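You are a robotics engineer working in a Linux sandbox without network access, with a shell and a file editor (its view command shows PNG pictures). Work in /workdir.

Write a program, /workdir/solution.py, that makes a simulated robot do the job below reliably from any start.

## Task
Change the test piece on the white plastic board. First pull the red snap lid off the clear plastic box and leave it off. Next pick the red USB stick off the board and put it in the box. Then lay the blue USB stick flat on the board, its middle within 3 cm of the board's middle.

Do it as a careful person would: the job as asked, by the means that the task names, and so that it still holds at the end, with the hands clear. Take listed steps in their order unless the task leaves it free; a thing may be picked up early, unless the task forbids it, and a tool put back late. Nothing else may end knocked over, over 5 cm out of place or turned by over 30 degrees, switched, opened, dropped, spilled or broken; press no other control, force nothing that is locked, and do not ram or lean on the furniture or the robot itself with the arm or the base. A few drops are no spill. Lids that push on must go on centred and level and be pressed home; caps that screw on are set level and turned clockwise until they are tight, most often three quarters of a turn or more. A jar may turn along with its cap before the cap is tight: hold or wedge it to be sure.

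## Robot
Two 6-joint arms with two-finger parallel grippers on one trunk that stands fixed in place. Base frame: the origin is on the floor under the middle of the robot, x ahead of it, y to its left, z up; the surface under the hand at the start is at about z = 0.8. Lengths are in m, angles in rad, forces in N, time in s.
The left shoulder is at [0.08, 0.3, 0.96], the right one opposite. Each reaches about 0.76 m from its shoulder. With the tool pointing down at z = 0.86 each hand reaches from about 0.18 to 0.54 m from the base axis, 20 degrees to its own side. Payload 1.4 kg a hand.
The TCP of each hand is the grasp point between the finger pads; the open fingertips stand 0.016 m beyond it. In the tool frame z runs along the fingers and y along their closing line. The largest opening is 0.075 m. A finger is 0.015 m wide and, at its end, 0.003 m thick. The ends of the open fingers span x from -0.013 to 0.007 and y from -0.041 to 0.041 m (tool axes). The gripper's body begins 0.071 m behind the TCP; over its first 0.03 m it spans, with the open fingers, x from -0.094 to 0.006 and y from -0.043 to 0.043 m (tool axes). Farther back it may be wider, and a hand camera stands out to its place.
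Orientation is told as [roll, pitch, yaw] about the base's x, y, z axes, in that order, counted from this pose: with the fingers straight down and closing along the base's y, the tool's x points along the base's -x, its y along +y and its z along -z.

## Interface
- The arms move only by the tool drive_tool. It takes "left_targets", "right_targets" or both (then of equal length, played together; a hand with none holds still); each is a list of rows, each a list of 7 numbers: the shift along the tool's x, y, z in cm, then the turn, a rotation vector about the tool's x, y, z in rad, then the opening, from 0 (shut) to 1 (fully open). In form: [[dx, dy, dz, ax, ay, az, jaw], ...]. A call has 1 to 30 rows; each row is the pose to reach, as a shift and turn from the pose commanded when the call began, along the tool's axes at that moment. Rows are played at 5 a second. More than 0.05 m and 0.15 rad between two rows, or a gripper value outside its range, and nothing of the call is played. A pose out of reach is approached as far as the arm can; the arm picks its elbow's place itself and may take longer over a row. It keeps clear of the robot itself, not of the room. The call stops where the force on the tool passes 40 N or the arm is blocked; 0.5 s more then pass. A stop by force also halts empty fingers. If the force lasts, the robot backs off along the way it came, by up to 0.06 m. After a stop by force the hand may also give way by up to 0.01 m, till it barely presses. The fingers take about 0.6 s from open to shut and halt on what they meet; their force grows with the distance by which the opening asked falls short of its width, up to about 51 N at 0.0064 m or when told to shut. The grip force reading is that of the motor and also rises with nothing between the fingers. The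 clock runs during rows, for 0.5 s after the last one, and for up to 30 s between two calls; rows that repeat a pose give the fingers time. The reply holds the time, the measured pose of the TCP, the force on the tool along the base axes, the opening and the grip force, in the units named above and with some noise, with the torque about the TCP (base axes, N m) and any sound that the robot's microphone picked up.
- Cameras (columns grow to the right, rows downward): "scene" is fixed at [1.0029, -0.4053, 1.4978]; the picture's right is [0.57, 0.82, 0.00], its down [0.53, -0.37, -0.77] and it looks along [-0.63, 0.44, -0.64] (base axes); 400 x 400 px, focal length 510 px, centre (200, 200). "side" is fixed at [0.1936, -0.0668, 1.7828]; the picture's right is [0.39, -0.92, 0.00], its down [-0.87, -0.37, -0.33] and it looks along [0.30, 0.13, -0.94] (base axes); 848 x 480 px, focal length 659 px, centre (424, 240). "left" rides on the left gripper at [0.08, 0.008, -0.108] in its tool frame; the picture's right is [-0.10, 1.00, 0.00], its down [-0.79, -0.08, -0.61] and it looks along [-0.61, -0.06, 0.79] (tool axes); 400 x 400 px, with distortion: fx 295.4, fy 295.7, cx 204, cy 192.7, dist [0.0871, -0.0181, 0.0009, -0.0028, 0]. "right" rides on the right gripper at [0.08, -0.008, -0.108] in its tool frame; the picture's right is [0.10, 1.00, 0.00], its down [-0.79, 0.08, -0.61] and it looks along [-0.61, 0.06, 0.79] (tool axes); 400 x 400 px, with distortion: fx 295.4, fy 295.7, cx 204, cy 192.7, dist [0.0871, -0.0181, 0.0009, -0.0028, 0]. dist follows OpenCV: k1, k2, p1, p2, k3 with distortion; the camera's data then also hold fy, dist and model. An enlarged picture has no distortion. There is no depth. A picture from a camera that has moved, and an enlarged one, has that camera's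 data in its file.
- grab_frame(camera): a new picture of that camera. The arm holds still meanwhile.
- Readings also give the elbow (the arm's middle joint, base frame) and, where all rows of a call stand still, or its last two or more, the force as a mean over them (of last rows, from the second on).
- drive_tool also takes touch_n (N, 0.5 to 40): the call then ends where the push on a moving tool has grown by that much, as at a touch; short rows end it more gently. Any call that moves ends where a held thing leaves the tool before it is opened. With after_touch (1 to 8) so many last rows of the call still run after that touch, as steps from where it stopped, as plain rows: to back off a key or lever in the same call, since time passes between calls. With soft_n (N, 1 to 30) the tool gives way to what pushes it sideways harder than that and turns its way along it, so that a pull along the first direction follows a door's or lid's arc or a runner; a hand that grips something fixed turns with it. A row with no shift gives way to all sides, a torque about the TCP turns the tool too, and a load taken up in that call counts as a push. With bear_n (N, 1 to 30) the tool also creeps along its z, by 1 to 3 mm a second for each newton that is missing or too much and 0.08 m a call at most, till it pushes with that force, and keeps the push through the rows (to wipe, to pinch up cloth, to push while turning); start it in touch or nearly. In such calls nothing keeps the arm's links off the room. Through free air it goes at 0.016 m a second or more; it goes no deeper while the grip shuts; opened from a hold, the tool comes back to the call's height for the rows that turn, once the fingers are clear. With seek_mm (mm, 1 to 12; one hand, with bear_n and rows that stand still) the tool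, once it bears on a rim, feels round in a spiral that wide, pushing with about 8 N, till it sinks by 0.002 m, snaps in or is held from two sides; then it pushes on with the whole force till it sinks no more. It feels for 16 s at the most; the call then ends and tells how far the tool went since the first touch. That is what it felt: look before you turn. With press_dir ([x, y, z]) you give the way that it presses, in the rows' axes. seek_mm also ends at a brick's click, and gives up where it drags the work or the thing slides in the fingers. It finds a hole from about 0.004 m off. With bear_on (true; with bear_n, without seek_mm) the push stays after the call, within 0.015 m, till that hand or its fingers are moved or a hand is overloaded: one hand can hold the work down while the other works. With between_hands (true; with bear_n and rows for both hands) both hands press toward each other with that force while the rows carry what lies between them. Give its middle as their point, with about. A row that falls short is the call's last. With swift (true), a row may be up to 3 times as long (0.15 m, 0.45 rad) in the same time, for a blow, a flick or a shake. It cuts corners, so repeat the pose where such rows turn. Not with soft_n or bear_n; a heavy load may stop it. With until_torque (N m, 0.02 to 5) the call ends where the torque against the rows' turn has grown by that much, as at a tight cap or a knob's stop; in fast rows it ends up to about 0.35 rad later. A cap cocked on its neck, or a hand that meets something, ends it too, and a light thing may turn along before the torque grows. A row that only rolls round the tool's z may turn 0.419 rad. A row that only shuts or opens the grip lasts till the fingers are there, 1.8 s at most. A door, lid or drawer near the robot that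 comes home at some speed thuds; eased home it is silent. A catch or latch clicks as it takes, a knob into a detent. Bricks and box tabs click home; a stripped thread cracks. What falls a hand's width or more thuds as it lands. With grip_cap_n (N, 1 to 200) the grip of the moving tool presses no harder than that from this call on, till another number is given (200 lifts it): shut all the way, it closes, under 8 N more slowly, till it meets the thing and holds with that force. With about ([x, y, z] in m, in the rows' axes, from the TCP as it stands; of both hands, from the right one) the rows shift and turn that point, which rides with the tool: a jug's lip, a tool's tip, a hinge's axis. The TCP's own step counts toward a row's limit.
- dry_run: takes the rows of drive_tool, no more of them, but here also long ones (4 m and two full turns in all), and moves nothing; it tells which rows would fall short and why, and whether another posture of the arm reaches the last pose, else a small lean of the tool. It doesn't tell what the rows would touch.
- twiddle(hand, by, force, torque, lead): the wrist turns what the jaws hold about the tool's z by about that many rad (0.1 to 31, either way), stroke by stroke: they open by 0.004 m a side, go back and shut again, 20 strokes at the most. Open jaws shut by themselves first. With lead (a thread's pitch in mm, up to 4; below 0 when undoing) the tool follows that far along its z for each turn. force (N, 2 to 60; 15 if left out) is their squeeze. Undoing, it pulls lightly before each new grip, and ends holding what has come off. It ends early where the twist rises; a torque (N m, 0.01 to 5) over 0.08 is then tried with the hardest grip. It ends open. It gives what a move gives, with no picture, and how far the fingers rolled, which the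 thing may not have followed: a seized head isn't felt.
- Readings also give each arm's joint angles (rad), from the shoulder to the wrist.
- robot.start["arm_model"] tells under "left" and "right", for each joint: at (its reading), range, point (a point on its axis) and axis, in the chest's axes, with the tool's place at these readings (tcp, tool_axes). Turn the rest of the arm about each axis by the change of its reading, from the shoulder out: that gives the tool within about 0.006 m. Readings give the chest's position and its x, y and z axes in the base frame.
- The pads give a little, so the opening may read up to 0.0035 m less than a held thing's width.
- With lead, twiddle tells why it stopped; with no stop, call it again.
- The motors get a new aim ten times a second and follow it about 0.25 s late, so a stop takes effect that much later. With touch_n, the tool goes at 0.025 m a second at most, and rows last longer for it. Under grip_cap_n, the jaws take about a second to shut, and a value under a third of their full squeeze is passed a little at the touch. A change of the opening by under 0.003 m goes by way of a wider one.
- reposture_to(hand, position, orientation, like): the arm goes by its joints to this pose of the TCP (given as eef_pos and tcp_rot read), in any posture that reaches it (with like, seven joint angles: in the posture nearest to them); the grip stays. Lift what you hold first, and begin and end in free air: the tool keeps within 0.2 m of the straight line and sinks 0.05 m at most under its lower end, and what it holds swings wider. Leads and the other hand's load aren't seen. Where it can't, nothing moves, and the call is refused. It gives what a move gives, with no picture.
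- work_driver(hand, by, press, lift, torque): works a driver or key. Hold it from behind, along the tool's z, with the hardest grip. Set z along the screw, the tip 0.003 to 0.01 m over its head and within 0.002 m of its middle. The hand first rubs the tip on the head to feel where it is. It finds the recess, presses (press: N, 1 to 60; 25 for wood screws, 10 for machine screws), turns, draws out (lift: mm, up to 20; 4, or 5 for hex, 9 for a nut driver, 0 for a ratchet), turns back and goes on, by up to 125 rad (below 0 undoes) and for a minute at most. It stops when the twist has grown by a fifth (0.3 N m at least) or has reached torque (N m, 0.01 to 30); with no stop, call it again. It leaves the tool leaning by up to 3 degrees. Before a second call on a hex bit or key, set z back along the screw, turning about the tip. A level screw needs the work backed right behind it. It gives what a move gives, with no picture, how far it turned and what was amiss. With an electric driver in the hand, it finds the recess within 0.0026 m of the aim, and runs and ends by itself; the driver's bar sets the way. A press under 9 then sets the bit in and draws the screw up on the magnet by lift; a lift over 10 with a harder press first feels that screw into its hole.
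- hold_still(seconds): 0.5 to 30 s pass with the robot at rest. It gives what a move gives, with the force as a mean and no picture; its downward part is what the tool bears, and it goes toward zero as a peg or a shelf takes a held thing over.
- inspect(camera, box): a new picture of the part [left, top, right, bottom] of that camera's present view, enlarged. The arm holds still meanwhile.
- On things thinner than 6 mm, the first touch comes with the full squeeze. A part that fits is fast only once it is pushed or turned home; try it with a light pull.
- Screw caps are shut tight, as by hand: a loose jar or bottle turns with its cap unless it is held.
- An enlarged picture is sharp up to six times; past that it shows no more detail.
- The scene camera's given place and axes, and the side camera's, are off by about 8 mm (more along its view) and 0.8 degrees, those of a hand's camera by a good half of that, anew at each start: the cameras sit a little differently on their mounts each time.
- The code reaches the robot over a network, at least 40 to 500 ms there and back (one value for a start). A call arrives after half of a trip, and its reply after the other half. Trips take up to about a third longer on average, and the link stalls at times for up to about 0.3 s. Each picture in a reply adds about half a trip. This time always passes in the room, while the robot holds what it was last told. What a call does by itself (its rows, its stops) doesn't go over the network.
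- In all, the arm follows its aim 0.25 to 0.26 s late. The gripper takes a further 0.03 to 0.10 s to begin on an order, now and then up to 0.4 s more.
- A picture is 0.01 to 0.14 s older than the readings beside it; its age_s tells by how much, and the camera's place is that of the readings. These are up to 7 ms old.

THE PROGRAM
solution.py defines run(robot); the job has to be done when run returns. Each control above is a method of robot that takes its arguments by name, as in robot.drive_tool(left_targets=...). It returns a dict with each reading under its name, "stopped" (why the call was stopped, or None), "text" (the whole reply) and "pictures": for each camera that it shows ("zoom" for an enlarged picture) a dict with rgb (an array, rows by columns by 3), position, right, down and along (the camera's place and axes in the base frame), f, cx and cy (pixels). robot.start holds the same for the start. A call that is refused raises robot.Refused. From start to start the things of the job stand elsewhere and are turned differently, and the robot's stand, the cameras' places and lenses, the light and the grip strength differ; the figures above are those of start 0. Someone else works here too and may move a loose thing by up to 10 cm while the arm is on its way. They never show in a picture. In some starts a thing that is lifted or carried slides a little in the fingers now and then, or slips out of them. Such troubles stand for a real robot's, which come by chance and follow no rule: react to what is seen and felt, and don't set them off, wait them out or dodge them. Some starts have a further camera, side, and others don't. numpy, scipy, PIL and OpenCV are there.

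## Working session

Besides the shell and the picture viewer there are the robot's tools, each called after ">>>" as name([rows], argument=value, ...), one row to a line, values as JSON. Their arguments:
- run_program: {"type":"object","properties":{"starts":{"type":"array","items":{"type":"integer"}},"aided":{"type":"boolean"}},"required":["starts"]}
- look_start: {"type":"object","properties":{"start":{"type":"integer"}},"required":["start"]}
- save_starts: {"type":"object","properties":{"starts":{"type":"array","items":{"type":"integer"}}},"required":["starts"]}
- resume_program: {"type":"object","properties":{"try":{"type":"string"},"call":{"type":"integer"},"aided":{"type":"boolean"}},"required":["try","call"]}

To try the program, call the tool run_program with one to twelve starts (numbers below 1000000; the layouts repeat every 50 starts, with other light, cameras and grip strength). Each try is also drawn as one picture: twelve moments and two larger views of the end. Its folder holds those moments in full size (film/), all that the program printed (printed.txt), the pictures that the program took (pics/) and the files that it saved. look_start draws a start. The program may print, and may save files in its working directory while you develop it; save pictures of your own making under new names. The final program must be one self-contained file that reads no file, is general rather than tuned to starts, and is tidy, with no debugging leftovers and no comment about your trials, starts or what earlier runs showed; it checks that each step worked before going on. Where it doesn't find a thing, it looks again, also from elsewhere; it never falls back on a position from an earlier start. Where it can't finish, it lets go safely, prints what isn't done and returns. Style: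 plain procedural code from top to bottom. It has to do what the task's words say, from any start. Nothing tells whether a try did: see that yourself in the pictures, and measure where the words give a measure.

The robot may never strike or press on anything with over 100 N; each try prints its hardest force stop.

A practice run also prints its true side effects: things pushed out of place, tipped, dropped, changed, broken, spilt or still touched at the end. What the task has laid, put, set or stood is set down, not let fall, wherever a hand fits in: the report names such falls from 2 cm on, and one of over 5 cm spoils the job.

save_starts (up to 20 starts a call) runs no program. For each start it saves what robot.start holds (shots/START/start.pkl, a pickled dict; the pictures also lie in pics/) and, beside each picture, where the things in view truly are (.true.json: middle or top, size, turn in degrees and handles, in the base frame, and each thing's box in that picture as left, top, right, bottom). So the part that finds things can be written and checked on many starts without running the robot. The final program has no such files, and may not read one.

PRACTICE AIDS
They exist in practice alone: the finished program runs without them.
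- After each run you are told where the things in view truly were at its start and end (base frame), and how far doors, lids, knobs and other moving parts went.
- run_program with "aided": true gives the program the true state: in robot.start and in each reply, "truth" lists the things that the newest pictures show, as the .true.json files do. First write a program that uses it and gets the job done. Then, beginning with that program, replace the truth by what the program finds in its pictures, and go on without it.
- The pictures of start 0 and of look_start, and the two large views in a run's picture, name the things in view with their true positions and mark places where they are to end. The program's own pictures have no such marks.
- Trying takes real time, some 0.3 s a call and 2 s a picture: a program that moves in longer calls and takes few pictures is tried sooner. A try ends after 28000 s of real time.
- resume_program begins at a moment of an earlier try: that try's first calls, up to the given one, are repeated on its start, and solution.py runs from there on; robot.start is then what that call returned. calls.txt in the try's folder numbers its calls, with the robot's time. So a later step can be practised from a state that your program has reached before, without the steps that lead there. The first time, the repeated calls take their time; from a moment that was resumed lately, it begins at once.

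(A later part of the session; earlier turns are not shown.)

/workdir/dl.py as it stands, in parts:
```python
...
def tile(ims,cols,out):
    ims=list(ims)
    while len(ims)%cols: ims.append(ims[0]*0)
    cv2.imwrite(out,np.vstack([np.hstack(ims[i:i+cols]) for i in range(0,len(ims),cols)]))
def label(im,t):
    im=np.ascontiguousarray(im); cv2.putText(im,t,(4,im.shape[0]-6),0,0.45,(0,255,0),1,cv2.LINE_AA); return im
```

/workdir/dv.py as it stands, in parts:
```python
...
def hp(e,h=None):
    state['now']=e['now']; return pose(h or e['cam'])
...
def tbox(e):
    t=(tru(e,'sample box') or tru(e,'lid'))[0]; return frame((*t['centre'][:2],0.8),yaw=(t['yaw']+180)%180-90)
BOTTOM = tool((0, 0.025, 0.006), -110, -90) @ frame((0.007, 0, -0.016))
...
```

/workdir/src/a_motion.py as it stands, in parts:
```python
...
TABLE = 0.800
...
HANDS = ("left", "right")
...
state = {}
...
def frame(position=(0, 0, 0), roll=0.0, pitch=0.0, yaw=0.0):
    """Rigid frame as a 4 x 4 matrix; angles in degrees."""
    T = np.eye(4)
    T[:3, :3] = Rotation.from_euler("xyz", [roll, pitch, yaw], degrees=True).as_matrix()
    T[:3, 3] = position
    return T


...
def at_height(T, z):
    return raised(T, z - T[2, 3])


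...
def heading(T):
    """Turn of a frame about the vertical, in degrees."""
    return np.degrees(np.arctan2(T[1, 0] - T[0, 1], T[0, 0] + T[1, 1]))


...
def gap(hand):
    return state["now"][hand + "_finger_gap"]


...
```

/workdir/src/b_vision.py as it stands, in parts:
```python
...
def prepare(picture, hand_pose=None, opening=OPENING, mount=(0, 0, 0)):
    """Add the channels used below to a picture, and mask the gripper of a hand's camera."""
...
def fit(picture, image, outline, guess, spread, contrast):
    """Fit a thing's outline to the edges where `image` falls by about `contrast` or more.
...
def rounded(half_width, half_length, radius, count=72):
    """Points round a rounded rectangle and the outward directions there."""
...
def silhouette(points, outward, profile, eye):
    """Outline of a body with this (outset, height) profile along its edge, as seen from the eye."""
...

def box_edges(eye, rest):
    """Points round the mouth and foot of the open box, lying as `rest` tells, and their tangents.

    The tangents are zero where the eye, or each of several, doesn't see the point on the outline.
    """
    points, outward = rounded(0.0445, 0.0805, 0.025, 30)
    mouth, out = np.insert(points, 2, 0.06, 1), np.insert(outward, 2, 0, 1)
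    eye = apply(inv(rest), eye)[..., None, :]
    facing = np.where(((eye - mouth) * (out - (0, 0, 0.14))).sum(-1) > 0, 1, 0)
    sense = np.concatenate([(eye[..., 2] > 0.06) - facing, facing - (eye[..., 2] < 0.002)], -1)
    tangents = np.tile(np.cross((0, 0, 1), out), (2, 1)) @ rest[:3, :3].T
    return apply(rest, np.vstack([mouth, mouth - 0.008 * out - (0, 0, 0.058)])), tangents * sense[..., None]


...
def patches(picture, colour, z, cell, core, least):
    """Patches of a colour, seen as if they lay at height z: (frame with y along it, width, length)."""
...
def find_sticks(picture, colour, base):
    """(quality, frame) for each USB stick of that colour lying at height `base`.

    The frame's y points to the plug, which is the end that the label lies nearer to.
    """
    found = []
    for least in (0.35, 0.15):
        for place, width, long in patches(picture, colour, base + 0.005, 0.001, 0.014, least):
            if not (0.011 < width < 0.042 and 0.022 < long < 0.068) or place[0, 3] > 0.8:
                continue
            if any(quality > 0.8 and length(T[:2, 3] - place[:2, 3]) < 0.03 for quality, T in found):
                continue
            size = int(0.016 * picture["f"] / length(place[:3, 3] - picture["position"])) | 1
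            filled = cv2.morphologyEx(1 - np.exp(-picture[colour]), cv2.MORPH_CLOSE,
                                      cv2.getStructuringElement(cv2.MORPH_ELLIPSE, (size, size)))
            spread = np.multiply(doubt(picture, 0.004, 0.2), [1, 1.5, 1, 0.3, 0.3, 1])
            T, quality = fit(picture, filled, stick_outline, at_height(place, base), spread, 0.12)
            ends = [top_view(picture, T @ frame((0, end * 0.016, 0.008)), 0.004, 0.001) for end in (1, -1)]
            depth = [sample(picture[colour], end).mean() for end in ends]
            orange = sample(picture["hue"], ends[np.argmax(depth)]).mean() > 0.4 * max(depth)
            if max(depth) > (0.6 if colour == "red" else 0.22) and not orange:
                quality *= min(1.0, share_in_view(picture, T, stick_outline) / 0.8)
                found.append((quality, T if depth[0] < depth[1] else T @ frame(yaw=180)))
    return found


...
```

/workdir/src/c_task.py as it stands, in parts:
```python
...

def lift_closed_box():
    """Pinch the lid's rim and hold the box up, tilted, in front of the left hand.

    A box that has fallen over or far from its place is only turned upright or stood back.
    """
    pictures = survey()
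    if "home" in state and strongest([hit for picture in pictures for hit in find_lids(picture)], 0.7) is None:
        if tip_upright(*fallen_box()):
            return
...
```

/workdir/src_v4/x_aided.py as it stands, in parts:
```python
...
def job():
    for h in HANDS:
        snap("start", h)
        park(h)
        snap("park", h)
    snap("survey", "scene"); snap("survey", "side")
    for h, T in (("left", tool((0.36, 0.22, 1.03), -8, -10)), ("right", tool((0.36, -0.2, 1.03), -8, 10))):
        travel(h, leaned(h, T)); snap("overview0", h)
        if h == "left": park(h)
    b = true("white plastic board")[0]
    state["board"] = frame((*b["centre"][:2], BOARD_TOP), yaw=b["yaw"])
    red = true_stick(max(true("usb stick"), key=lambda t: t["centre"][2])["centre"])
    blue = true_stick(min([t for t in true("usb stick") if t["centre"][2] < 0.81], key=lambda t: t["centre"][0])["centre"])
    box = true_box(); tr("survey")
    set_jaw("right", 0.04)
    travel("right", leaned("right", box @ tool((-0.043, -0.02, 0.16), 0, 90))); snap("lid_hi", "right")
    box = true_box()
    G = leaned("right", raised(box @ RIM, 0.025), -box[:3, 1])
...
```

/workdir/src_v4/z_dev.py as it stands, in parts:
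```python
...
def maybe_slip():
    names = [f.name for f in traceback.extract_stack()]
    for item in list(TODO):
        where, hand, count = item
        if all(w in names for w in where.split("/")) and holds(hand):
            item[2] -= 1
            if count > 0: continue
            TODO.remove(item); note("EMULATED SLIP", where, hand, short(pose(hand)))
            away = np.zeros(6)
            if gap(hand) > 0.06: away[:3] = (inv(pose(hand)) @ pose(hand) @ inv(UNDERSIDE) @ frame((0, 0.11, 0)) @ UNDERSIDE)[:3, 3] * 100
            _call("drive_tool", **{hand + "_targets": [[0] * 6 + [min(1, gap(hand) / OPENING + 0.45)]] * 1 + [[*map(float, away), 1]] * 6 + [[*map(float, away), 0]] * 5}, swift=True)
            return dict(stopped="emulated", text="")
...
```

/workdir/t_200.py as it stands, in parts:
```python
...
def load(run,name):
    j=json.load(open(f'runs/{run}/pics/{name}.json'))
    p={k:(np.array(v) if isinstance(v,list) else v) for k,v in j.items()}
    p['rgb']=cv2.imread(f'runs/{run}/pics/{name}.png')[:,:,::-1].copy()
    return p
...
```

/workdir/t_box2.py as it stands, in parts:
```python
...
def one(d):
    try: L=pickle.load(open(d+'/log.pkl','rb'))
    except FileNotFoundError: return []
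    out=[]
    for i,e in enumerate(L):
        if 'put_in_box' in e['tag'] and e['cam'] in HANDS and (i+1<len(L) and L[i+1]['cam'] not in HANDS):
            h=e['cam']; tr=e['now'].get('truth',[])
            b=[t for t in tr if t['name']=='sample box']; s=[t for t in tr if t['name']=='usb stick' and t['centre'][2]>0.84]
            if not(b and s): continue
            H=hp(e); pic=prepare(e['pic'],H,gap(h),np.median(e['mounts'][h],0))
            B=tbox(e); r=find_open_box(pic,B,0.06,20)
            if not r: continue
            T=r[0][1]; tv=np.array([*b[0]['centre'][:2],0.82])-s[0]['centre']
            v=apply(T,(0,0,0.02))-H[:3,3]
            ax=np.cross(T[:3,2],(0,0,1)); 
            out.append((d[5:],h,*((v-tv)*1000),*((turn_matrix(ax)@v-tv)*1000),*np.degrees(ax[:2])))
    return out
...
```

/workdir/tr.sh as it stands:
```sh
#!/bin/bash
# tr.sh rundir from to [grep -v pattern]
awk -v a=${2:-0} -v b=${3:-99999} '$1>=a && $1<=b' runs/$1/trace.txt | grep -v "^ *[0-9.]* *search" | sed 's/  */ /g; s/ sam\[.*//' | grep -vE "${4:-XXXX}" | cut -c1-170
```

```bash
cd /workdir && ./tr.sh 036_start200 0 9999 "sticks|gap|pic [0-9]|find_open" | head -60
```

```text
 353.3 >put_box_back
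 353.3 >fallen_box
 353.3 fallen_boxes pic <0.481 -0.087 0.800 h0 t0> 0.220 = [[0.662 [upright <0.604 -0.138 0.800 h-5 t0>]] [1.011 [side <0.613 -0.138 0.800 h-4 t0>]] [0.820 [end <0.608 -0
 353.3 fallen_boxes pic <0.481 -0.087 0.800 h0 t0> 0.220 = [[0.831 [upright <0.593 -0.158 0.800 h-7 t0>]] [1.086 [side <0.603 -0.153 0.800 h-4 t0>]] [0.474 [end <0.593 -0
 398.1 fallen_boxes pic <0.603 -0.153 0.800 h-4 t0> 0.060 = [[0.775 [upright <0.581 -0.154 0.800 h-8 t0>]] [0.722 [side <0.573 -0.155 0.800 h176 t0>]] [0.473 [end <0.547 
 398.1 fallen_boxes pic <0.603 -0.153 0.800 h-4 t0> 0.060 = [[0.656 [upright <0.604 -0.138 0.800 h-5 t0>]] [0.997 [side <0.613 -0.138 0.800 h-4 t0>]] [0.848 [end <0.608 -
 398.1 fallen_boxes pic <0.603 -0.153 0.800 h-4 t0> 0.060 = [[0.843 [upright <0.593 -0.158 0.800 h-7 t0>]] [1.086 [side <0.603 -0.153 0.800 h-4 t0>]] [0.440 [end <0.610 -
 398.1 fallen_box = [side <0.573 -0.155 0.800 h176 t0>]
 398.1 >tip_upright side <0.573 -0.155 0.800 h176 t0>
 416.0 lower right <0.643 -0.159 0.877 h5 t34> 0.030 0.000 = 0.030
 419.7 tip_upright = True
 419.7 >fallen_box
 425.7 fallen_boxes pic <0.481 -0.087 0.800 h0 t0> 0.220 = [[0.645 [upright <0.604 -0.138 0.800 h-5 t0>]] [1.014 [side <0.613 -0.138 0.800 h-4 t0>]] [0.868 [end <0.608 -0
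 425.7 fallen_boxes pic <0.481 -0.087 0.800 h0 t0> 0.220 = [[0.830 [upright <0.593 -0.158 0.800 h-7 t0>]] [1.087 [side <0.604 -0.153 0.800 h-4 t0>]] [0.490 [end <0.600 -0
 463.3 fallen_boxes pic <0.604 -0.153 0.800 h-4 t0> 0.060 = [[0.729 [upright <0.578 -0.158 0.800 h-12 t0>]] [0.960 [side <0.588 -0.152 0.800 h-7 t0>]] [0.504 [end <0.551 
 463.3 fallen_boxes pic <0.604 -0.153 0.800 h-4 t0> 0.060 = [[0.618 [upright <0.604 -0.137 0.800 h-5 t0>]] [1.015 [side <0.613 -0.138 0.800 h-4 t0>]] [0.875 [end <0.608 -
 463.3 fallen_boxes pic <0.604 -0.153 0.800 h-4 t0> 0.060 = [[0.856 [upright <0.593 -0.158 0.800 h-7 t0>]] [1.088 [side <0.604 -0.153 0.800 h-4 t0>]] [0.414 [end <0.605 -
 463.3 fallen_box = [side <0.588 -0.152 0.800 h-7 t0>]
 463.3 >tip_upright side <0.588 -0.152 0.800 h-7 t0>
 485.9 lower right <0.519 -0.144 0.877 h-30 t22> 0.030 0.000 = -0.004
 492.9 tip_upright = True
 492.9 >fallen_box
 500.1 fallen_boxes pic <0.481 -0.087 0.800 h0 t0> 0.220 = [[0.890 [upright <0.674 -0.143 0.800 h-6 t0>]] [0.943 [side <0.677 -0.146 0.800 h-4 t0>]] [0.683 [end <0.666 -0
 500.1 fallen_boxes pic <0.481 -0.087 0.800 h0 t0> 0.220 = [[1.070 [upright <0.666 -0.159 0.800 h-5 t0>]] [0.976 [side <0.665 -0.155 0.800 h176 t0>]] [0.921 [upside down 
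 538.2 fallen_boxes pic <0.666 -0.159 0.800 h-5 t0> 0.060 = [[0.942 [upright <0.649 -0.157 0.800 h-8 t0>]] [0.861 [side <0.630 -0.176 0.800 h178 t0>]] [0.763 [upside down
 538.2 fallen_boxes pic <0.666 -0.159 0.800 h-5 t0> 0.060 = [[0.901 [upright <0.674 -0.144 0.800 h-6 t0>]] [0.937 [side <0.677 -0.145 0.800 h-4 t0>]] [0.673 [end <0.666 -
 538.2 fallen_boxes pic <0.666 -0.159 0.800 h-5 t0> 0.060 = [[1.069 [upright <0.666 -0.159 0.800 h-5 t0>]] [0.998 [side <0.665 -0.155 0.800 h176 t0>]] [0.915 [upside down
 538.2 fallen_box = [upright <0.649 -0.157 0.800 h-8 t0>]
 538.2 >tip_upright upright <0.649 -0.157 0.800 h-8 t0>
 538.2 tip_upright = False
 538.2 >pinch_fallen <0.649 -0.157 0.800 h-8 t0> <-0.040 0.000 0.060 h-90 t4> 0.004 0.000
 544.6 >approach right <0.649 -0.157 0.800 h-8 t0> [0.040] 0.030
 570.8 approach = [<0.667 -0.146 0.790 h2 t6> <0.626 -0.155 0.849 h-37 t38>]
 582.2 lower right <0.626 -0.155 0.849 h-37 t38> 0.008 0.004 0.000 = -0.007
 588.4 >stand_box <-0.040 0.000 0.060 h-90 t4>
 591.2 >set_down right <0.535 -0.152 0.860 h-90 t4> 0.030
 619.5 lower right <0.535 -0.152 0.860 h-90 t4> 0.008 0.030 = 0.008
 632.2 set_down = True
 632.2 stand_box = True
 632.2 >fallen_box
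 637.6 fallen_boxes pic <0.499 -0.079 0.800 h0 t0> 0.220 = [[0.923 [upright <0.572 -0.142 0.800 h4 t0>]] [0.727 [side <0.577 -0.148 0.800 h-3 t0>]] [0.619 [end <0.562 -0.
 637.6 fallen_boxes pic <0.499 -0.079 0.800 h0 t0> 0.220 = [[1.077 [upright <0.562 -0.159 0.800 h-0 t0>]] [0.956 [side <0.562 -0.149 0.800 h-179 t0>]] [0.431 [end <0.583 
 675.2 fallen_boxes pic <0.562 -0.159 0.800 h-0 t0> 0.060 = [[0.968 [upright <0.549 -0.158 0.800 h-1 t0>]] [0.692 [side <0.529 -0.174 0.800 h-178 t0>]] [0.862 [upside dow
 675.2 fallen_boxes pic <0.562 -0.159 0.800 h-0 t0> 0.060 = [[0.905 [upright <0.572 -0.141 0.800 h4 t0>]] [0.743 [side <0.577 -0.148 0.800 h-3 t0>]] [0.674 [end <0.563 -0
 675.2 fallen_boxes pic <0.562 -0.159 0.800 h-0 t0> 0.060 = [[1.077 [upright <0.562 -0.159 0.800 h-0 t0>]] [0.964 [side <0.562 -0.149 0.800 h-179 t0>]] [0.395 [end <0.581
 675.2 fallen_box = [upright <0.549 -0.158 0.800 h-1 t0>]
 675.2 >tip_upright upright <0.549 -0.158 0.800 h-1 t0>
 675.2 tip_upright = False
 675.2 put_box_back = True
 675.2 >put_red_in_box
 703.3 >carry red <0.527 -0.148 0.800 h-2 t0> [..] [pic pic]
 703.3 >pick right red <0.527 -0.148 0.800 h-2 t0>
 710.6 >approach right <0.527 -0.148 0.800 h-2 t0> [0.070 0.025]
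 734.1 !! 138 ['settle', 'move', 'follow'] stopped in row 2 (right hand): the arm was blocked (hand on something outside); the commanded pose is now the 
 736.2 approach = [<0.512 -0.162 0.789 h-5 t1> <0.512 -0.162 0.806 h86 t23>]
 747.4 lower right <0.512 -0.162 0.806 h86 t23> 0.008 0.030 = 0.005
 753.9 pick = <0.512 -0.162 0.789 h-5 t1>
 753.9 >put_in_box right
 753.9 >approach right <0.562 -0.159 0.800 h-0 t0> [0.075] 0.045
 766.8 !! 160 ['approach', 'travel', 'follow'] stopped in row 6 (right hand): the held thing left the tool; the commanded pose is now the measured one
```

```bash
cd /workdir && awk '$1>=675' runs/036_start200/trace.txt | grep -v "^ *[0-9.]* *search\|sticks\|find_open\|fallen_boxes" | sed 's/  */ /g' | cut -c1-215 | grep -v "scene call" | head -48
```

```text
 675.2 pic 17 right call 120 <0.474 -0.180 1.038 h33 t18> sam[0.569,-0.144,0.83]-89t0 usb[0.522,-0.146,0.804]-93t0 usb[0.443,-0.061,0.804]-90t0 lid[0.431,-0.472,0.813]-107t3
 675.2 fallen_box = [upright <0.549 -0.158 0.800 h-1 t0>]
 675.2 >tip_upright upright <0.549 -0.158 0.800 h-1 t0>
 675.2 tip_upright = False
 675.2 put_box_back = True
 675.2 >put_red_in_box
 686.0 pic 18 side call 122 sam[0.569,-0.144,0.83]-89t0 usb[0.522,-0.146,0.804]-93t0 usb[0.443,-0.061,0.804]-90t0 lid[0.431,-0.472,0.813]-107t3
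 697.0 pic 20 left call 125 <0.301 0.179 1.026 h-61 t3> sam[0.569,-0.144,0.83]-89t0 usb[0.522,-0.146,0.804]-93t0 usb[0.443,-0.061,0.804]-90t0 lid[0.431,-0.472,0.813]-107t3
 703.3 >carry red <0.527 -0.148 0.800 h-2 t0> [..] [pic pic]
 703.3 >pick right red <0.527 -0.148 0.800 h-2 t0>
 710.6 gap right 0.04 call 127 <0.272 -0.548 0.986 h2 t5> ['pick', 'set_jaw']
 710.6 >approach right <0.527 -0.148 0.800 h-2 t0> [0.070 0.025]
 715.3 pic 21 right call 129 <0.511 -0.248 0.969 h73 t23> sam[0.569,-0.144,0.83]-89t0 usb[0.522,-0.146,0.804]-93t0 usb[0.443,-0.061,0.804]-90t0 lid[0.431,-0.472,0.813]-107t3
 720.9 pic 22 right call 132 <0.506 -0.154 0.882 h86 t22> sam[0.569,-0.144,0.83]-89t0 usb[0.522,-0.146,0.804]-93t0 usb[0.443,-0.061,0.804]-90t0 lid[0.431,-0.472,0.813]-107t3
 728.8 pic 23 right call 136 <0.534 -0.151 0.861 h63 t26> sam[0.6,-0.135,0.83]-88t0 usb[0.522,-0.146,0.804]-93t0 usb[0.443,-0.061,0.804]-90t0 lid[0.431,-0.472,0.813]-107t3
 734.1 !! 138 ['settle', 'move', 'follow'] stopped in row 2 (right hand): the arm was blocked (hand on something outside); the commanded pose is now the 
 736.2 approach = [<0.512 -0.162 0.789 h-5 t1> <0.512 -0.162 0.806 h86 t23>]
 747.4 lower right <0.512 -0.162 0.806 h86 t23> 0.008 0.030 = 0.005
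 748.9 gap right 0.0187 call 150 <0.518 -0.161 0.812 h62 t24> ['pick', 'set_jaw']
 753.9 pick = <0.512 -0.162 0.789 h-5 t1>
 753.9 >put_in_box right
 753.9 >approach right <0.562 -0.159 0.800 h-0 t0> [0.075] 0.045
 756.4 pic 24 right call 154 <0.528 -0.252 0.967 h32 t25> sam[0.569,-0.142,0.841]-89t81 usb[0.531,-0.245,0.963]-90t4 usb[0.443,-0.061,0.804]-90t0 lid[0.431,-0.472,0.813]-107t3
 762.4 pic 25 right call 158 <0.557 -0.190 0.900 h44 t26> sam[0.57,-0.142,0.841]-88t81 usb[0.56,-0.181,0.894]-88t2 usb[0.443,-0.061,0.804]-90t0 lid[0.431,-0.472,0.813]-107t3
 766.8 !! 160 ['approach', 'travel', 'follow'] stopped in row 6 (right hand): the held thing left the tool; the commanded pose is now the measured one
 766.8 gap right 0.0 call 160 <0.527 -0.242 0.957 h47 t26> ['travel', 'follow']
 766.8 pic 26 right call 161 <0.527 -0.242 0.957 h47 t26> sam[0.57,-0.141,0.841]-89t81 usb[0.443,-0.061,0.804]-90t0 lid[0.431,-0.472,0.813]-107t3
 766.8 put_in_box = False
 766.8 carry = False
 772.7 pic 27 side call 163 sam[0.57,-0.141,0.841]-89t81 usb[0.443,-0.061,0.804]-90t0 lid[0.431,-0.472,0.813]-107t3
 784.1 pic 29 left call 166 <0.302 0.179 1.027 h-65 t3> sam[0.57,-0.141,0.841]-89t81 usb[0.443,-0.061,0.804]-90t0 lid[0.431,-0.472,0.813]-107t3
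 794.0 pic 30 right call 169 <0.298 -0.179 1.027 h66 t2> sam[0.57,-0.141,0.841]-89t81 usb[0.443,-0.061,0.804]-90t0 lid[0.431,-0.472,0.813]-107t3
 803.9 pic 31 left call 172 <0.401 0.362 1.027 h-144 t11> sam[0.57,-0.141,0.841]-89t81 usb[0.443,-0.061,0.804]-90t0 lid[0.431,-0.472,0.813]-107t3
 813.2 pic 32 right call 175 <0.402 -0.363 1.025 h144 t11> sam[0.57,-0.141,0.841]-89t81 usb[0.443,-0.061,0.804]-90t0 lid[0.431,-0.472,0.813]-107t3
 821.3 pic 33 left call 178 <0.362 0.382 1.022 h7 t5> sam[0.57,-0.141,0.841]-89t81 usb[0.443,-0.061,0.804]-90t0 lid[0.431,-0.472,0.813]-107t3
 827.9 pic 34 right call 181 <0.364 -0.382 1.026 h-7 t6> sam[0.57,-0.141,0.841]-89t81 usb[0.443,-0.061,0.804]-90t0 lid[0.431,-0.472,0.813]-107t3
 836.8 pic 35 left call 184 <0.418 0.141 1.030 h-25 t15> sam[0.57,-0.141,0.841]-89t81 usb[0.443,-0.061,0.804]-90t0 lid[0.431,-0.472,0.813]-107t3
 847.9 pic 36 right call 187 <0.415 -0.141 1.030 h24 t15> sam[0.57,-0.141,0.841]-89t81 usb[0.443,-0.061,0.804]-90t0 lid[0.431,-0.472,0.813]-107t3
 853.8 >carry red <0.580 -0.458 0.791 h-178 t0> [..] [pic pic]
 853.8 >pick right red <0.580 -0.458 0.791 h-178 t0>
 859.0 gap right 0.04 call 189 <0.274 -0.548 0.988 h2 t5> ['pick', 'set_jaw']
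 859.0 >approach right <0.580 -0.458 0.800 h-178 t0> [0.070 0.025]
 863.9 pic 37 right call 191 <0.538 -0.336 0.947 h-72 t34> sam[0.57,-0.141,0.841]-89t81 usb[0.443,-0.061,0.804]-90t0 lid[0.431,-0.472,0.813]-107t3
 863.9 carry = False
 869.5 pic 38 side call 193 sam[0.57,-0.141,0.841]-89t81 usb[0.443,-0.061,0.804]-90t0 lid[0.431,-0.472,0.813]-107t3
 879.4 pic 40 left call 196 <0.302 0.178 1.031 h-45 t4> sam[0.57,-0.141,0.841]-89t81 usb[0.443,-0.061,0.804]-90t0 lid[0.431,-0.472,0.813]-107t3
 889.3 pic 41 right call 199 <0.298 -0.178 1.029 h54 t3> sam[0.57,-0.141,0.841]-89t81 usb[0.443,-0.061,0.804]-90t0 lid[0.431,-0.472,0.813]-107t3
 899.4 pic 42 left call 202 <0.402 0.361 1.024 h-140 t11> sam[0.57,-0.141,0.841]-89t81 usb[0.443,-0.061,0.804]-90t0 lid[0.431,-0.472,0.813]-107t3
```

View /workdir/runs/036_start200/film.png

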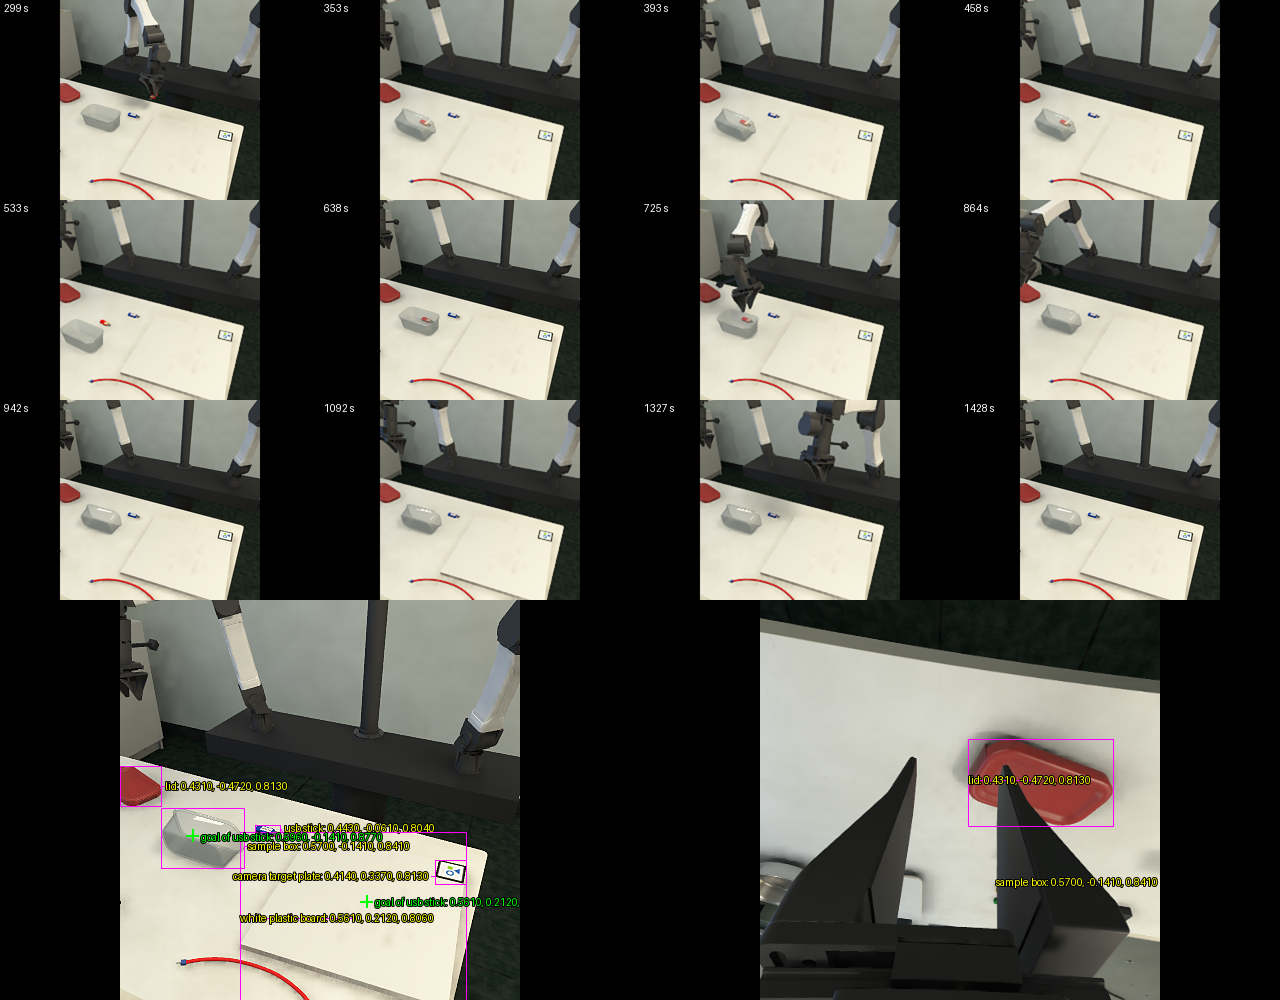

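```bash
cd /workdir && cat > t_jump.py <<'E'
from dv import *
import sys
n=0
for d in sorted(sum([glob.glob(p) for p in sys.argv[1:]],[])):
    try: L=pickle.load(open(d+'/log.pkl','rb'))
    except FileNotFoundError: continue
    if not L or 'truth' not in L[0]['now']: continue
    n+=1
    emu='EMULATED' in open(d+'/trace.txt').read()
    last={}
    for i,e in enumerate(L):
        tr=e['now'].get('truth',[])
        cur={}
        for t in tr:
            if t['name'] in('sample box','white plastic board'): cur[t['name'][:6]]=t
        st=[t for t in tr if t['name']=='usb stick' and t['centre'][0]<0.6 and t['centre'][1]>-0.33 or t['name']=='usb stick' and t['centre'][1]>0]
        for k,t in cur.items():
            if k in last:
                j,o,tag=last[k]; dd=np.subtract(t['centre'],o['centre'])
                if np.hypot(*dd[:2])>0.017 and abs(t['centre'][2]-0.83)<0.003 and abs(o['centre'][2]-.83)<.003 and 'lift_closed' not in tag or np.hypot(*dd[:2])>0.03 and t['centre'][2]<0.833 and o['centre'][2]<0.833:
                    print(d[5:],'E' if emu else '',k,tag.split('_',1)[1],'->',e['tag'].split('_',1)[1],o['centre'][:2],(dd[:2]*1000).round())
            last[k]=(i,t,e['tag'])
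        if i and len(st)==len(last.get('st',[]))==2 and not any(g in last['tag'] for g in ()):
            for t in st:
                dm=min(np.linalg.norm(np.subtract(t['centre'],o['centre'])) for o in last['st'])
                if dm>0.015 and t['centre'][2]<0.82 and not(('pick' in last['tag'] or 'put_in' in last['tag']) and e['cam'] not in HANDS):
                    b=cur.get('sample')
                    print(d[5:],'E' if emu else '','stick',last['tag'].split('_',1)[1],'->',e['tag'].split('_',1)[1],t['centre'],round(dm*1000),b and b['centre'][:2])
        last['st']=st; last['tag']=e['tag']
print(n,'runs')
E
python t_jump.py 'runs/01[5-9]*' 'runs/02*' 'runs/03[0-3]*' | cut -c1-170 | head -60
```

```text
Traceback (most recent call last):
  File "/workdir/t_jump.py", line 9, in <module>
    emu='EMULATED' in open(d+'/trace.txt').read()
                      ~~~~^^^^^^^^^^^^^^^^
FileNotFoundError: [Errno 2] No such file or directory: 'runs/015_start17/trace.txt'
```

```bash
cd /workdir && sed -i "s|emu='EMULATED' in open(d+'/trace.txt').read()|emu=os.path.exists(d+'/trace.txt') and 'EMULATED' in open(d+'/trace.txt').read()|" t_jump.py && python t_jump.py 'runs/01[5-9]*' 'runs/02*' 'runs/03[0-3]*' 2>&1 | cut -c1-170 | head -60
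```

```text
015_start17  stick lo -> after [0.46, -0.125, 0.808] 72 [0.449, -0.13]
016_start12  stick lo -> after [0.38, 0.023, 0.817] 26 [0.576, -0.177]
016_start12  stick hi -> mid [0.443, 0.028, 0.817] 63 [0.576, -0.177]
016_start12  stick lo -> after [0.489, 0.131, 0.817] 25 [0.568, -0.175]
016_start3  stick lo -> after [0.342, 0.041, 0.817] 28 [0.476, -0.17]
016_start3  stick down -> held [0.345, 0.027, 0.817] 15 [0.476, -0.17]
016_start3  sample held -> hi [0.476, -0.17] [59. -1.]
016_start3  stick lo -> after [0.443, 0.152, 0.817] 16 [0.55, -0.169]
016_start35  stick held -> hi [0.341, 0.009, 0.804] 138 [0.56, -0.078]
016_start35  stick lo -> after [0.567, -0.097, 0.808] 74 [0.563, -0.08]
016_start35  stick lo -> after [0.513, 0.286, 0.817] 28 [0.563, -0.08]
016_start8  stick lo -> after [0.532, -0.047, 0.808] 67 [0.53, -0.071]
016_start8  stick lo -> after [0.495, 0.263, 0.817] 23 [0.53, -0.071]
018_start12  stick pick/approach -> pick/approach [0.365, 0.091, 0.817] 71 [0.575, -0.169]
018_start3  stick pick/approach -> pick/approach [0.318, 0.097, 0.817] 75 [0.477, -0.171]
019_start100  stick pick/approach -> pick/approach [0.359, 0.068, 0.804] 65 [0.535, -0.152]
019_start101  stick pick/approach -> pick/approach [0.481, 0.287, 0.817] 83 [0.497, -0.173]
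019_start104  stick pick/approach -> pick/approach [0.37, 0.088, 0.817] 57 [0.45, -0.23]
020_start105  stick pick/approach -> pick/approach [0.319, 0.298, 0.817] 98 [0.493, -0.048]
020_start105  stick put_in_box/approach -> put_in_box/approach [0.353, -0.143, 0.804] 17 [0.37, -0.175]
020_start116  stick pick/approach -> pick/approach [0.352, -0.089, 0.804] 71 [0.539, -0.174]
020_start118  stick pick/approach -> pick/approach [0.519, 0.056, 0.817] 69 [0.503, -0.28]
020_start120  stick pick/approach -> pick/approach [0.393, 0.103, 0.817] 71 [0.535, -0.121]
020_start123  stick pick/approach -> pick/approach [0.425, 0.194, 0.817] 52 [0.454, -0.121]
020_start125  stick pick/approach -> pick/approach [0.41, 0.224, 0.817] 55 [0.529, -0.119]
024_start105  stick pick/approach -> pick/approach [0.319, 0.298, 0.817] 98 [0.533, -0.04]
026_start130  stick pick/approach -> pick/approach [0.279, -0.131, 0.804] 49 [0.535, -0.172]
026_start130  stick pick/approach -> pick/approach [0.282, -0.18, 0.804] 49 [0.535, -0.172]
026_start131  stick pick/approach -> pick/approach [0.444, 0.274, 0.817] 62 [0.487, -0.171]
026_start132  stick pick/approach -> pick/approach [0.36, 0.251, 0.817] 58 [0.512, -0.087]
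026_start134  stick pick/approach -> pick/approach [0.44, 0.253, 0.817] 68 [0.46, -0.178]
027_start140  stick pick/approach -> pick/approach [0.295, 0.084, 0.817] 91 [0.453, -0.184]
027_start141  stick pick/approach -> pick/approach [0.453, 0.087, 0.817] 66 [0.5, -0.231]
027_start142  stick pick/approach -> pick/approach [0.474, 0.059, 0.817] 51 [0.532, -0.175]
027_start143  stick pick/approach -> pick/approach [0.272, -0.245, 0.804] 98 [0.517, -0.124]
027_start144  stick pick/approach -> pick/approach [0.497, 0.299, 0.817] 81 [0.438, -0.116]
027_start148  stick pick/approach -> pick/approach [0.554, 0.096, 0.817] 97 [0.502, -0.124]
028_start153  stick pick/approach -> pick/approach [0.485, 0.247, 0.817] 101 [0.474, -0.167]
028_start158  stick pick/approach -> pick/approach [0.559, 0.247, 0.817] 87 [0.535, -0.073]
028_start162  stick pick/approach -> pick/approach [0.528, 0.2, 0.817] 74 [0.577, -0.17]
028_start176  stick pick/approach -> pick/approach [0.455, 0.071, 0.817] 78 [0.539, -0.289]
028_start185  stick pick/approach -> pick/approach [0.386, -0.076, 0.804] 84 [0.542, -0.078]
029_start160 E stick pick/approach -> pick/approach [0.477, 0.141, 0.817] 52 [0.426, -0.238]
030_start155 E stick pick/approach -> pick/approach [0.442, -0.002, 0.804] 99 [0.512, -0.104]
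030_start160  sample lift_closed_box/approach -> lift_closed_box/survey [0.416, -0.22] [148.  73.]
031_start154 E stick see_underside/see_underside -> see_underside/see_underside [0.413, 0.13, 0.817] 17 [0.432, 0.048]
031_start161  stick pick/approach -> pick/approach [0.284, -0.011, 0.804] 54 [0.506, -0.119]
031_start164  stick pick/approach -> pick/approach [0.419, -0.015, 0.804] 69 [0.531, -0.124]
95 runs
```

```bash
cd /workdir && cat > t_edge.py <<'E'
from dv import *
L=pickle.load(open('runs/036_start200/log.pkl','rb'))
ims=[]
state['board']=frame((0.561,0.212,0.813))
for i,e in enumerate(L):
    if i>26 and e['cam']=='right' and i<60:
        H=hp(e); pic=prepare(e['pic'],H,gap('right'),np.median(e['mounts']['right'],0))
        t=[t for t in e['now']['truth'] if t['name']=='usb stick' and abs(t['centre'][0]-0.615)<0.005]
        if t:
            print(i,e['tag'],t[0].get('tilt'),[(round(q,2),T[:3,3].round(3),round(heading(T))) for q,T in find_sticks(pic,'red',TABLE)],[(T[:2,3].round(3),round(w,3),round(l,3)) for T,w,l in patches(pic,'red',TABLE+.005,.001,.014,.35) if abs(T[0,3]-.6)<.05 and abs(T[1,3]+.46)<.05])
            ims.append(label(e['pic']['rgb'][:,:,::-1].copy(),str(i)))
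tile(ims[:4],4,'v/a.png')
E
python t_edge.py
```

```text
30 30_search_stick/search 90 [] []
32 32_search_stick/search 90 [(0.41, array([ 0.58 , -0.458,  0.791]), -178), (0.41, array([ 0.579, -0.458,  0.792]), -179)] [(array([ 0.574, -0.449]), 0.019, 0.028)]
34 34_search_stick/search 90 [] [(array([ 0.562, -0.454]), 0.008, 0.024)]
36 36_search_stick/search 90 [] []
37 37_pick/approach 90 [(0.46, array([ 0.609, -0.463,  0.783]), 13), (0.43, array([ 0.608, -0.462,  0.784]), 13)] [(array([ 0.599, -0.45 ]), 0.014, 0.061)]
41 41_search_stick/search 90 [] []
43 43_search_stick/search 90 [(0.37, array([ 0.579, -0.458,  0.792]), 180), (0.37, array([ 0.579, -0.458,  0.792]), -179)] [(array([ 0.574, -0.447]), 0.018, 0.025)]
45 45_search_stick/search 90 [(0.91, array([ 0.574, -0.441,  0.789]), -167)] [(array([ 0.564, -0.438]), 0.024, 0.044)]
46 46_pick/approach 90 [(0.46, array([ 0.6  , -0.457,  0.786]), 25), (0.46, array([ 0.6  , -0.457,  0.785]), 24)] [(array([ 0.591, -0.444]), 0.018, 0.059)]
50 50_search_stick/search 90 [] []
52 52_search_stick/search 90 [(0.41, array([ 0.58 , -0.458,  0.791]), -177), (0.38, array([ 0.58 , -0.458,  0.791]), -177)] [(array([ 0.574, -0.449]), 0.019, 0.028)]
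54 54_search_stick/search 90 [(0.89, array([ 0.574, -0.441,  0.789]), -168)] [(array([ 0.564, -0.438]), 0.025, 0.044)]
56 56_search_stick/search 90 [] []
57 57_pick/approach 90 [(0.41, array([ 0.6  , -0.454,  0.787]), 26), (0.46, array([ 0.603, -0.452,  0.785]), 13)] [(array([ 0.594, -0.445]), 0.016, 0.054)]
```

View /workdir/v/a.png

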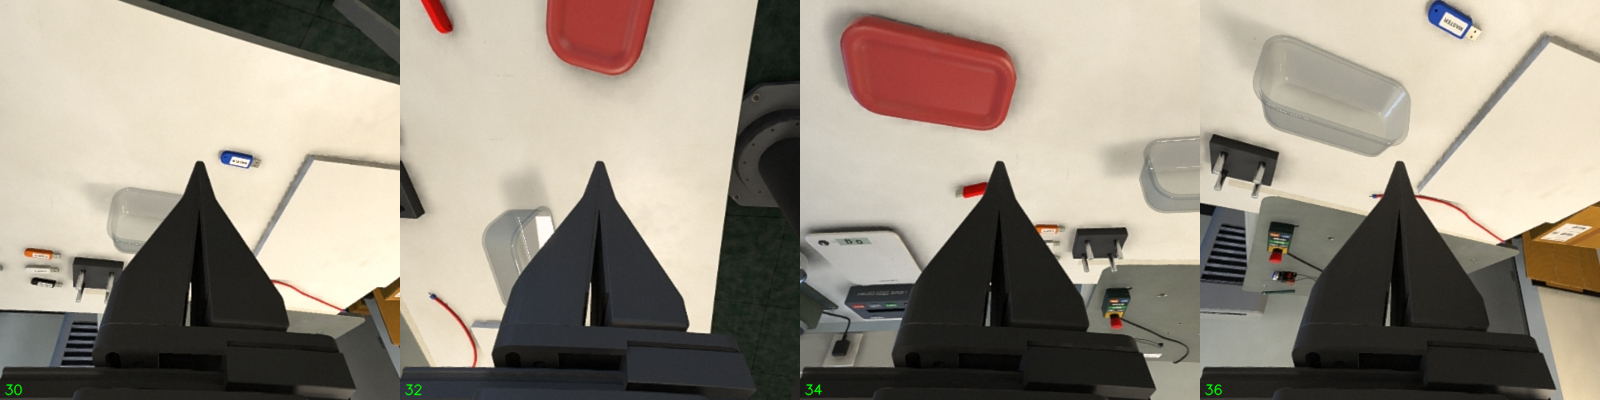

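```bash
cd /workdir && python - <<'E'
p='src/b_vision.py'; s=open(p).read()
s=s.replace('''def box_edges(eye, rest):''','''def edgewise_outline(eye):
    """The same for a stick that stands on its narrow side."""
    return silhouette(*rounded(0.0045, 0.0215, 0.003, 36), [(-0.002, 0), (0, 0.004), (0, 0.0155), (-0.002, 0.0194)], eye)


def box_edges(eye, rest):''')
s=s.replace("if not (0.011 < width < 0.042 and 0.022 < long < 0.068) or","if not (0.008 < width < 0.042 and 0.022 < long < 0.075) or")
s=s.replace('''            T, quality = fit(picture, filled, stick_outline, at_height(place, base), spread, 0.12)
''','''            T, quality = fit(picture, filled, stick_outline, at_height(place, base), spread, 0.12)
            if quality < 0.7:
                other, certainty = fit(picture, filled, edgewise_outline, at_height(place, base), spread, 0.12)
                if certainty > max(0.7, quality + 0.15):
                    T, quality = other, certainty - 0.15
''')
open(p,'w').write(s)
E
python t_edge.py; cat t_gen3.py | head -40
```

```text
30 30_search_stick/search 90 [] []
32 32_search_stick/search 90 [(0.58, array([ 0.57 , -0.457,  0.805]), -166), (0.58, array([ 0.569, -0.457,  0.806]), -168)] [(array([ 0.574, -0.449]), 0.019, 0.028)]
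34 34_search_stick/search 90 [] [(array([ 0.562, -0.454]), 0.008, 0.024)]
36 36_search_stick/search 90 [] []
37 37_pick/approach 90 [(0.85, array([ 0.602, -0.459,  0.787]), -166)] [(array([ 0.599, -0.45 ]), 0.014, 0.061)]
41 41_search_stick/search 90 [] []
43 43_search_stick/search 90 [(0.53, array([ 0.571, -0.457,  0.804]), -167), (0.53, array([ 0.571, -0.457,  0.803]), -167)] [(array([ 0.574, -0.447]), 0.018, 0.025)]
45 45_search_stick/search 90 [(0.91, array([ 0.574, -0.441,  0.789]), -167)] [(array([ 0.564, -0.438]), 0.024, 0.044)]
46 46_pick/approach 90 [(0.75, array([ 0.598, -0.455,  0.785]), -169), (0.77, array([ 0.598, -0.455,  0.785]), -169)] [(array([ 0.591, -0.444]), 0.018, 0.059)]
50 50_search_stick/search 90 [] []
52 52_search_stick/search 90 [(0.58, array([ 0.57 , -0.457,  0.805]), -168), (0.58, array([ 0.57 , -0.457,  0.805]), -168)] [(array([ 0.574, -0.449]), 0.019, 0.028)]
54 54_search_stick/search 90 [(0.89, array([ 0.574, -0.441,  0.789]), -168)] [(array([ 0.564, -0.438]), 0.025, 0.044)]
56 56_search_stick/search 90 [] []
57 57_pick/approach 90 [(0.83, array([ 0.598, -0.451,  0.786]), -168)] [(array([ 0.594, -0.445]), 0.016, 0.054)]
from t_gen import *
W=[('018/6','22_'),('019/104','28_'),('019/113','24_'),('020/120','26_'),('020/124','21_'),('020/119','30_')]
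ims=[]
for e in entries('put_in_box/approach','runs/018* runs/019* runs/020*'):
    if not any(e['run']==r and e['tag'].startswith(t) for r,t in W): continue
    pic=prep2(e); B=tbox(e); rng=np.random.default_rng(int(e['tag'].split('_')[0]))
    g=B@frame((*rng.uniform(-0.03,0.03,2),0),yaw=rng.uniform(-8,8))
    a=find_open_box(pic,g,0.12,30); b=find_box(pic,g,0.12,30)
    for n,T in (('old',a[0][1]),('new',b[0][1])):
        ims.append(label(overlay(pic,T,open_box_outline,k=1),f"{e['run']} {e['tag'][:2]} {n} {rel(B,T)[:3].round()}"))
tile(ims,4,'v/a.png')
```

```bash
cd /workdir && cat > t_fp.py <<'E'
from dv import *
import sys
from multiprocessing import Pool
OLD={}
exec(compile(''.join(open('/workdir/src_v4/'+f).read() for f in ('a_motion.py','b_vision.py')),'old','exec'),OLD)
def one(d):
    try: L=pickle.load(open(d+'/log.pkl','rb'))
    except FileNotFoundError: return []
    out=[]
    for i,e in enumerate(L):
        if 'underside' in e['tag'] or 'truth' not in e['now']: continue
        if e['cam'] in HANDS:
            H=hp(e); m=e['mounts'][e['cam']]; pic=prepare(e['pic'],H,gap(e['cam']),np.median(m,0) if m else np.zeros(3))
        elif i%3: continue
        else: pic=prepare(e['pic'])
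        st=[t['centre'] for t in e['now']['truth'] if t['name']=='usb stick' and (t['centre'][0]<0.6 and t['centre'][1]>-0.33 or t['centre'][1]>0)]
        if any(c[2]>0.83 for c in st): continue
        for col in ('red','blue'):
            r=[]
            for f in (OLD['find_sticks'],find_sticks):
                hits=f(pic,col,TABLE)
                r.append(max([(q,*T[:2,3]) for q,T in hits if all(np.hypot(*(T[:2,3]-c[:2]))>0.06 for c in st)],default=(0,0,0)))
            out.append((d[5:],e['tag'],e['cam'],col,*r[0],*r[1]))
    return out
with Pool(3) as P: R=sum(P.map(one,sorted(sum([glob.glob(p) for p in sys.argv[1:]],[]))),[])
print(len(R),'old>=.4',sum(r[4]>=.4 for r in R),'new>=.4',sum(r[7]>=.4 for r in R))
for r in sorted(R,key=lambda r:-r[7])[:25]: print(*r[:4],np.round(r[4:],2))
E
time python t_fp.py 'runs/026*' 'runs/027*' 'runs/028*'
```

```text
Still running in the background as job /tmp/bash_jobs.1000/9dd2a6c1a426 (pid 9807).
```

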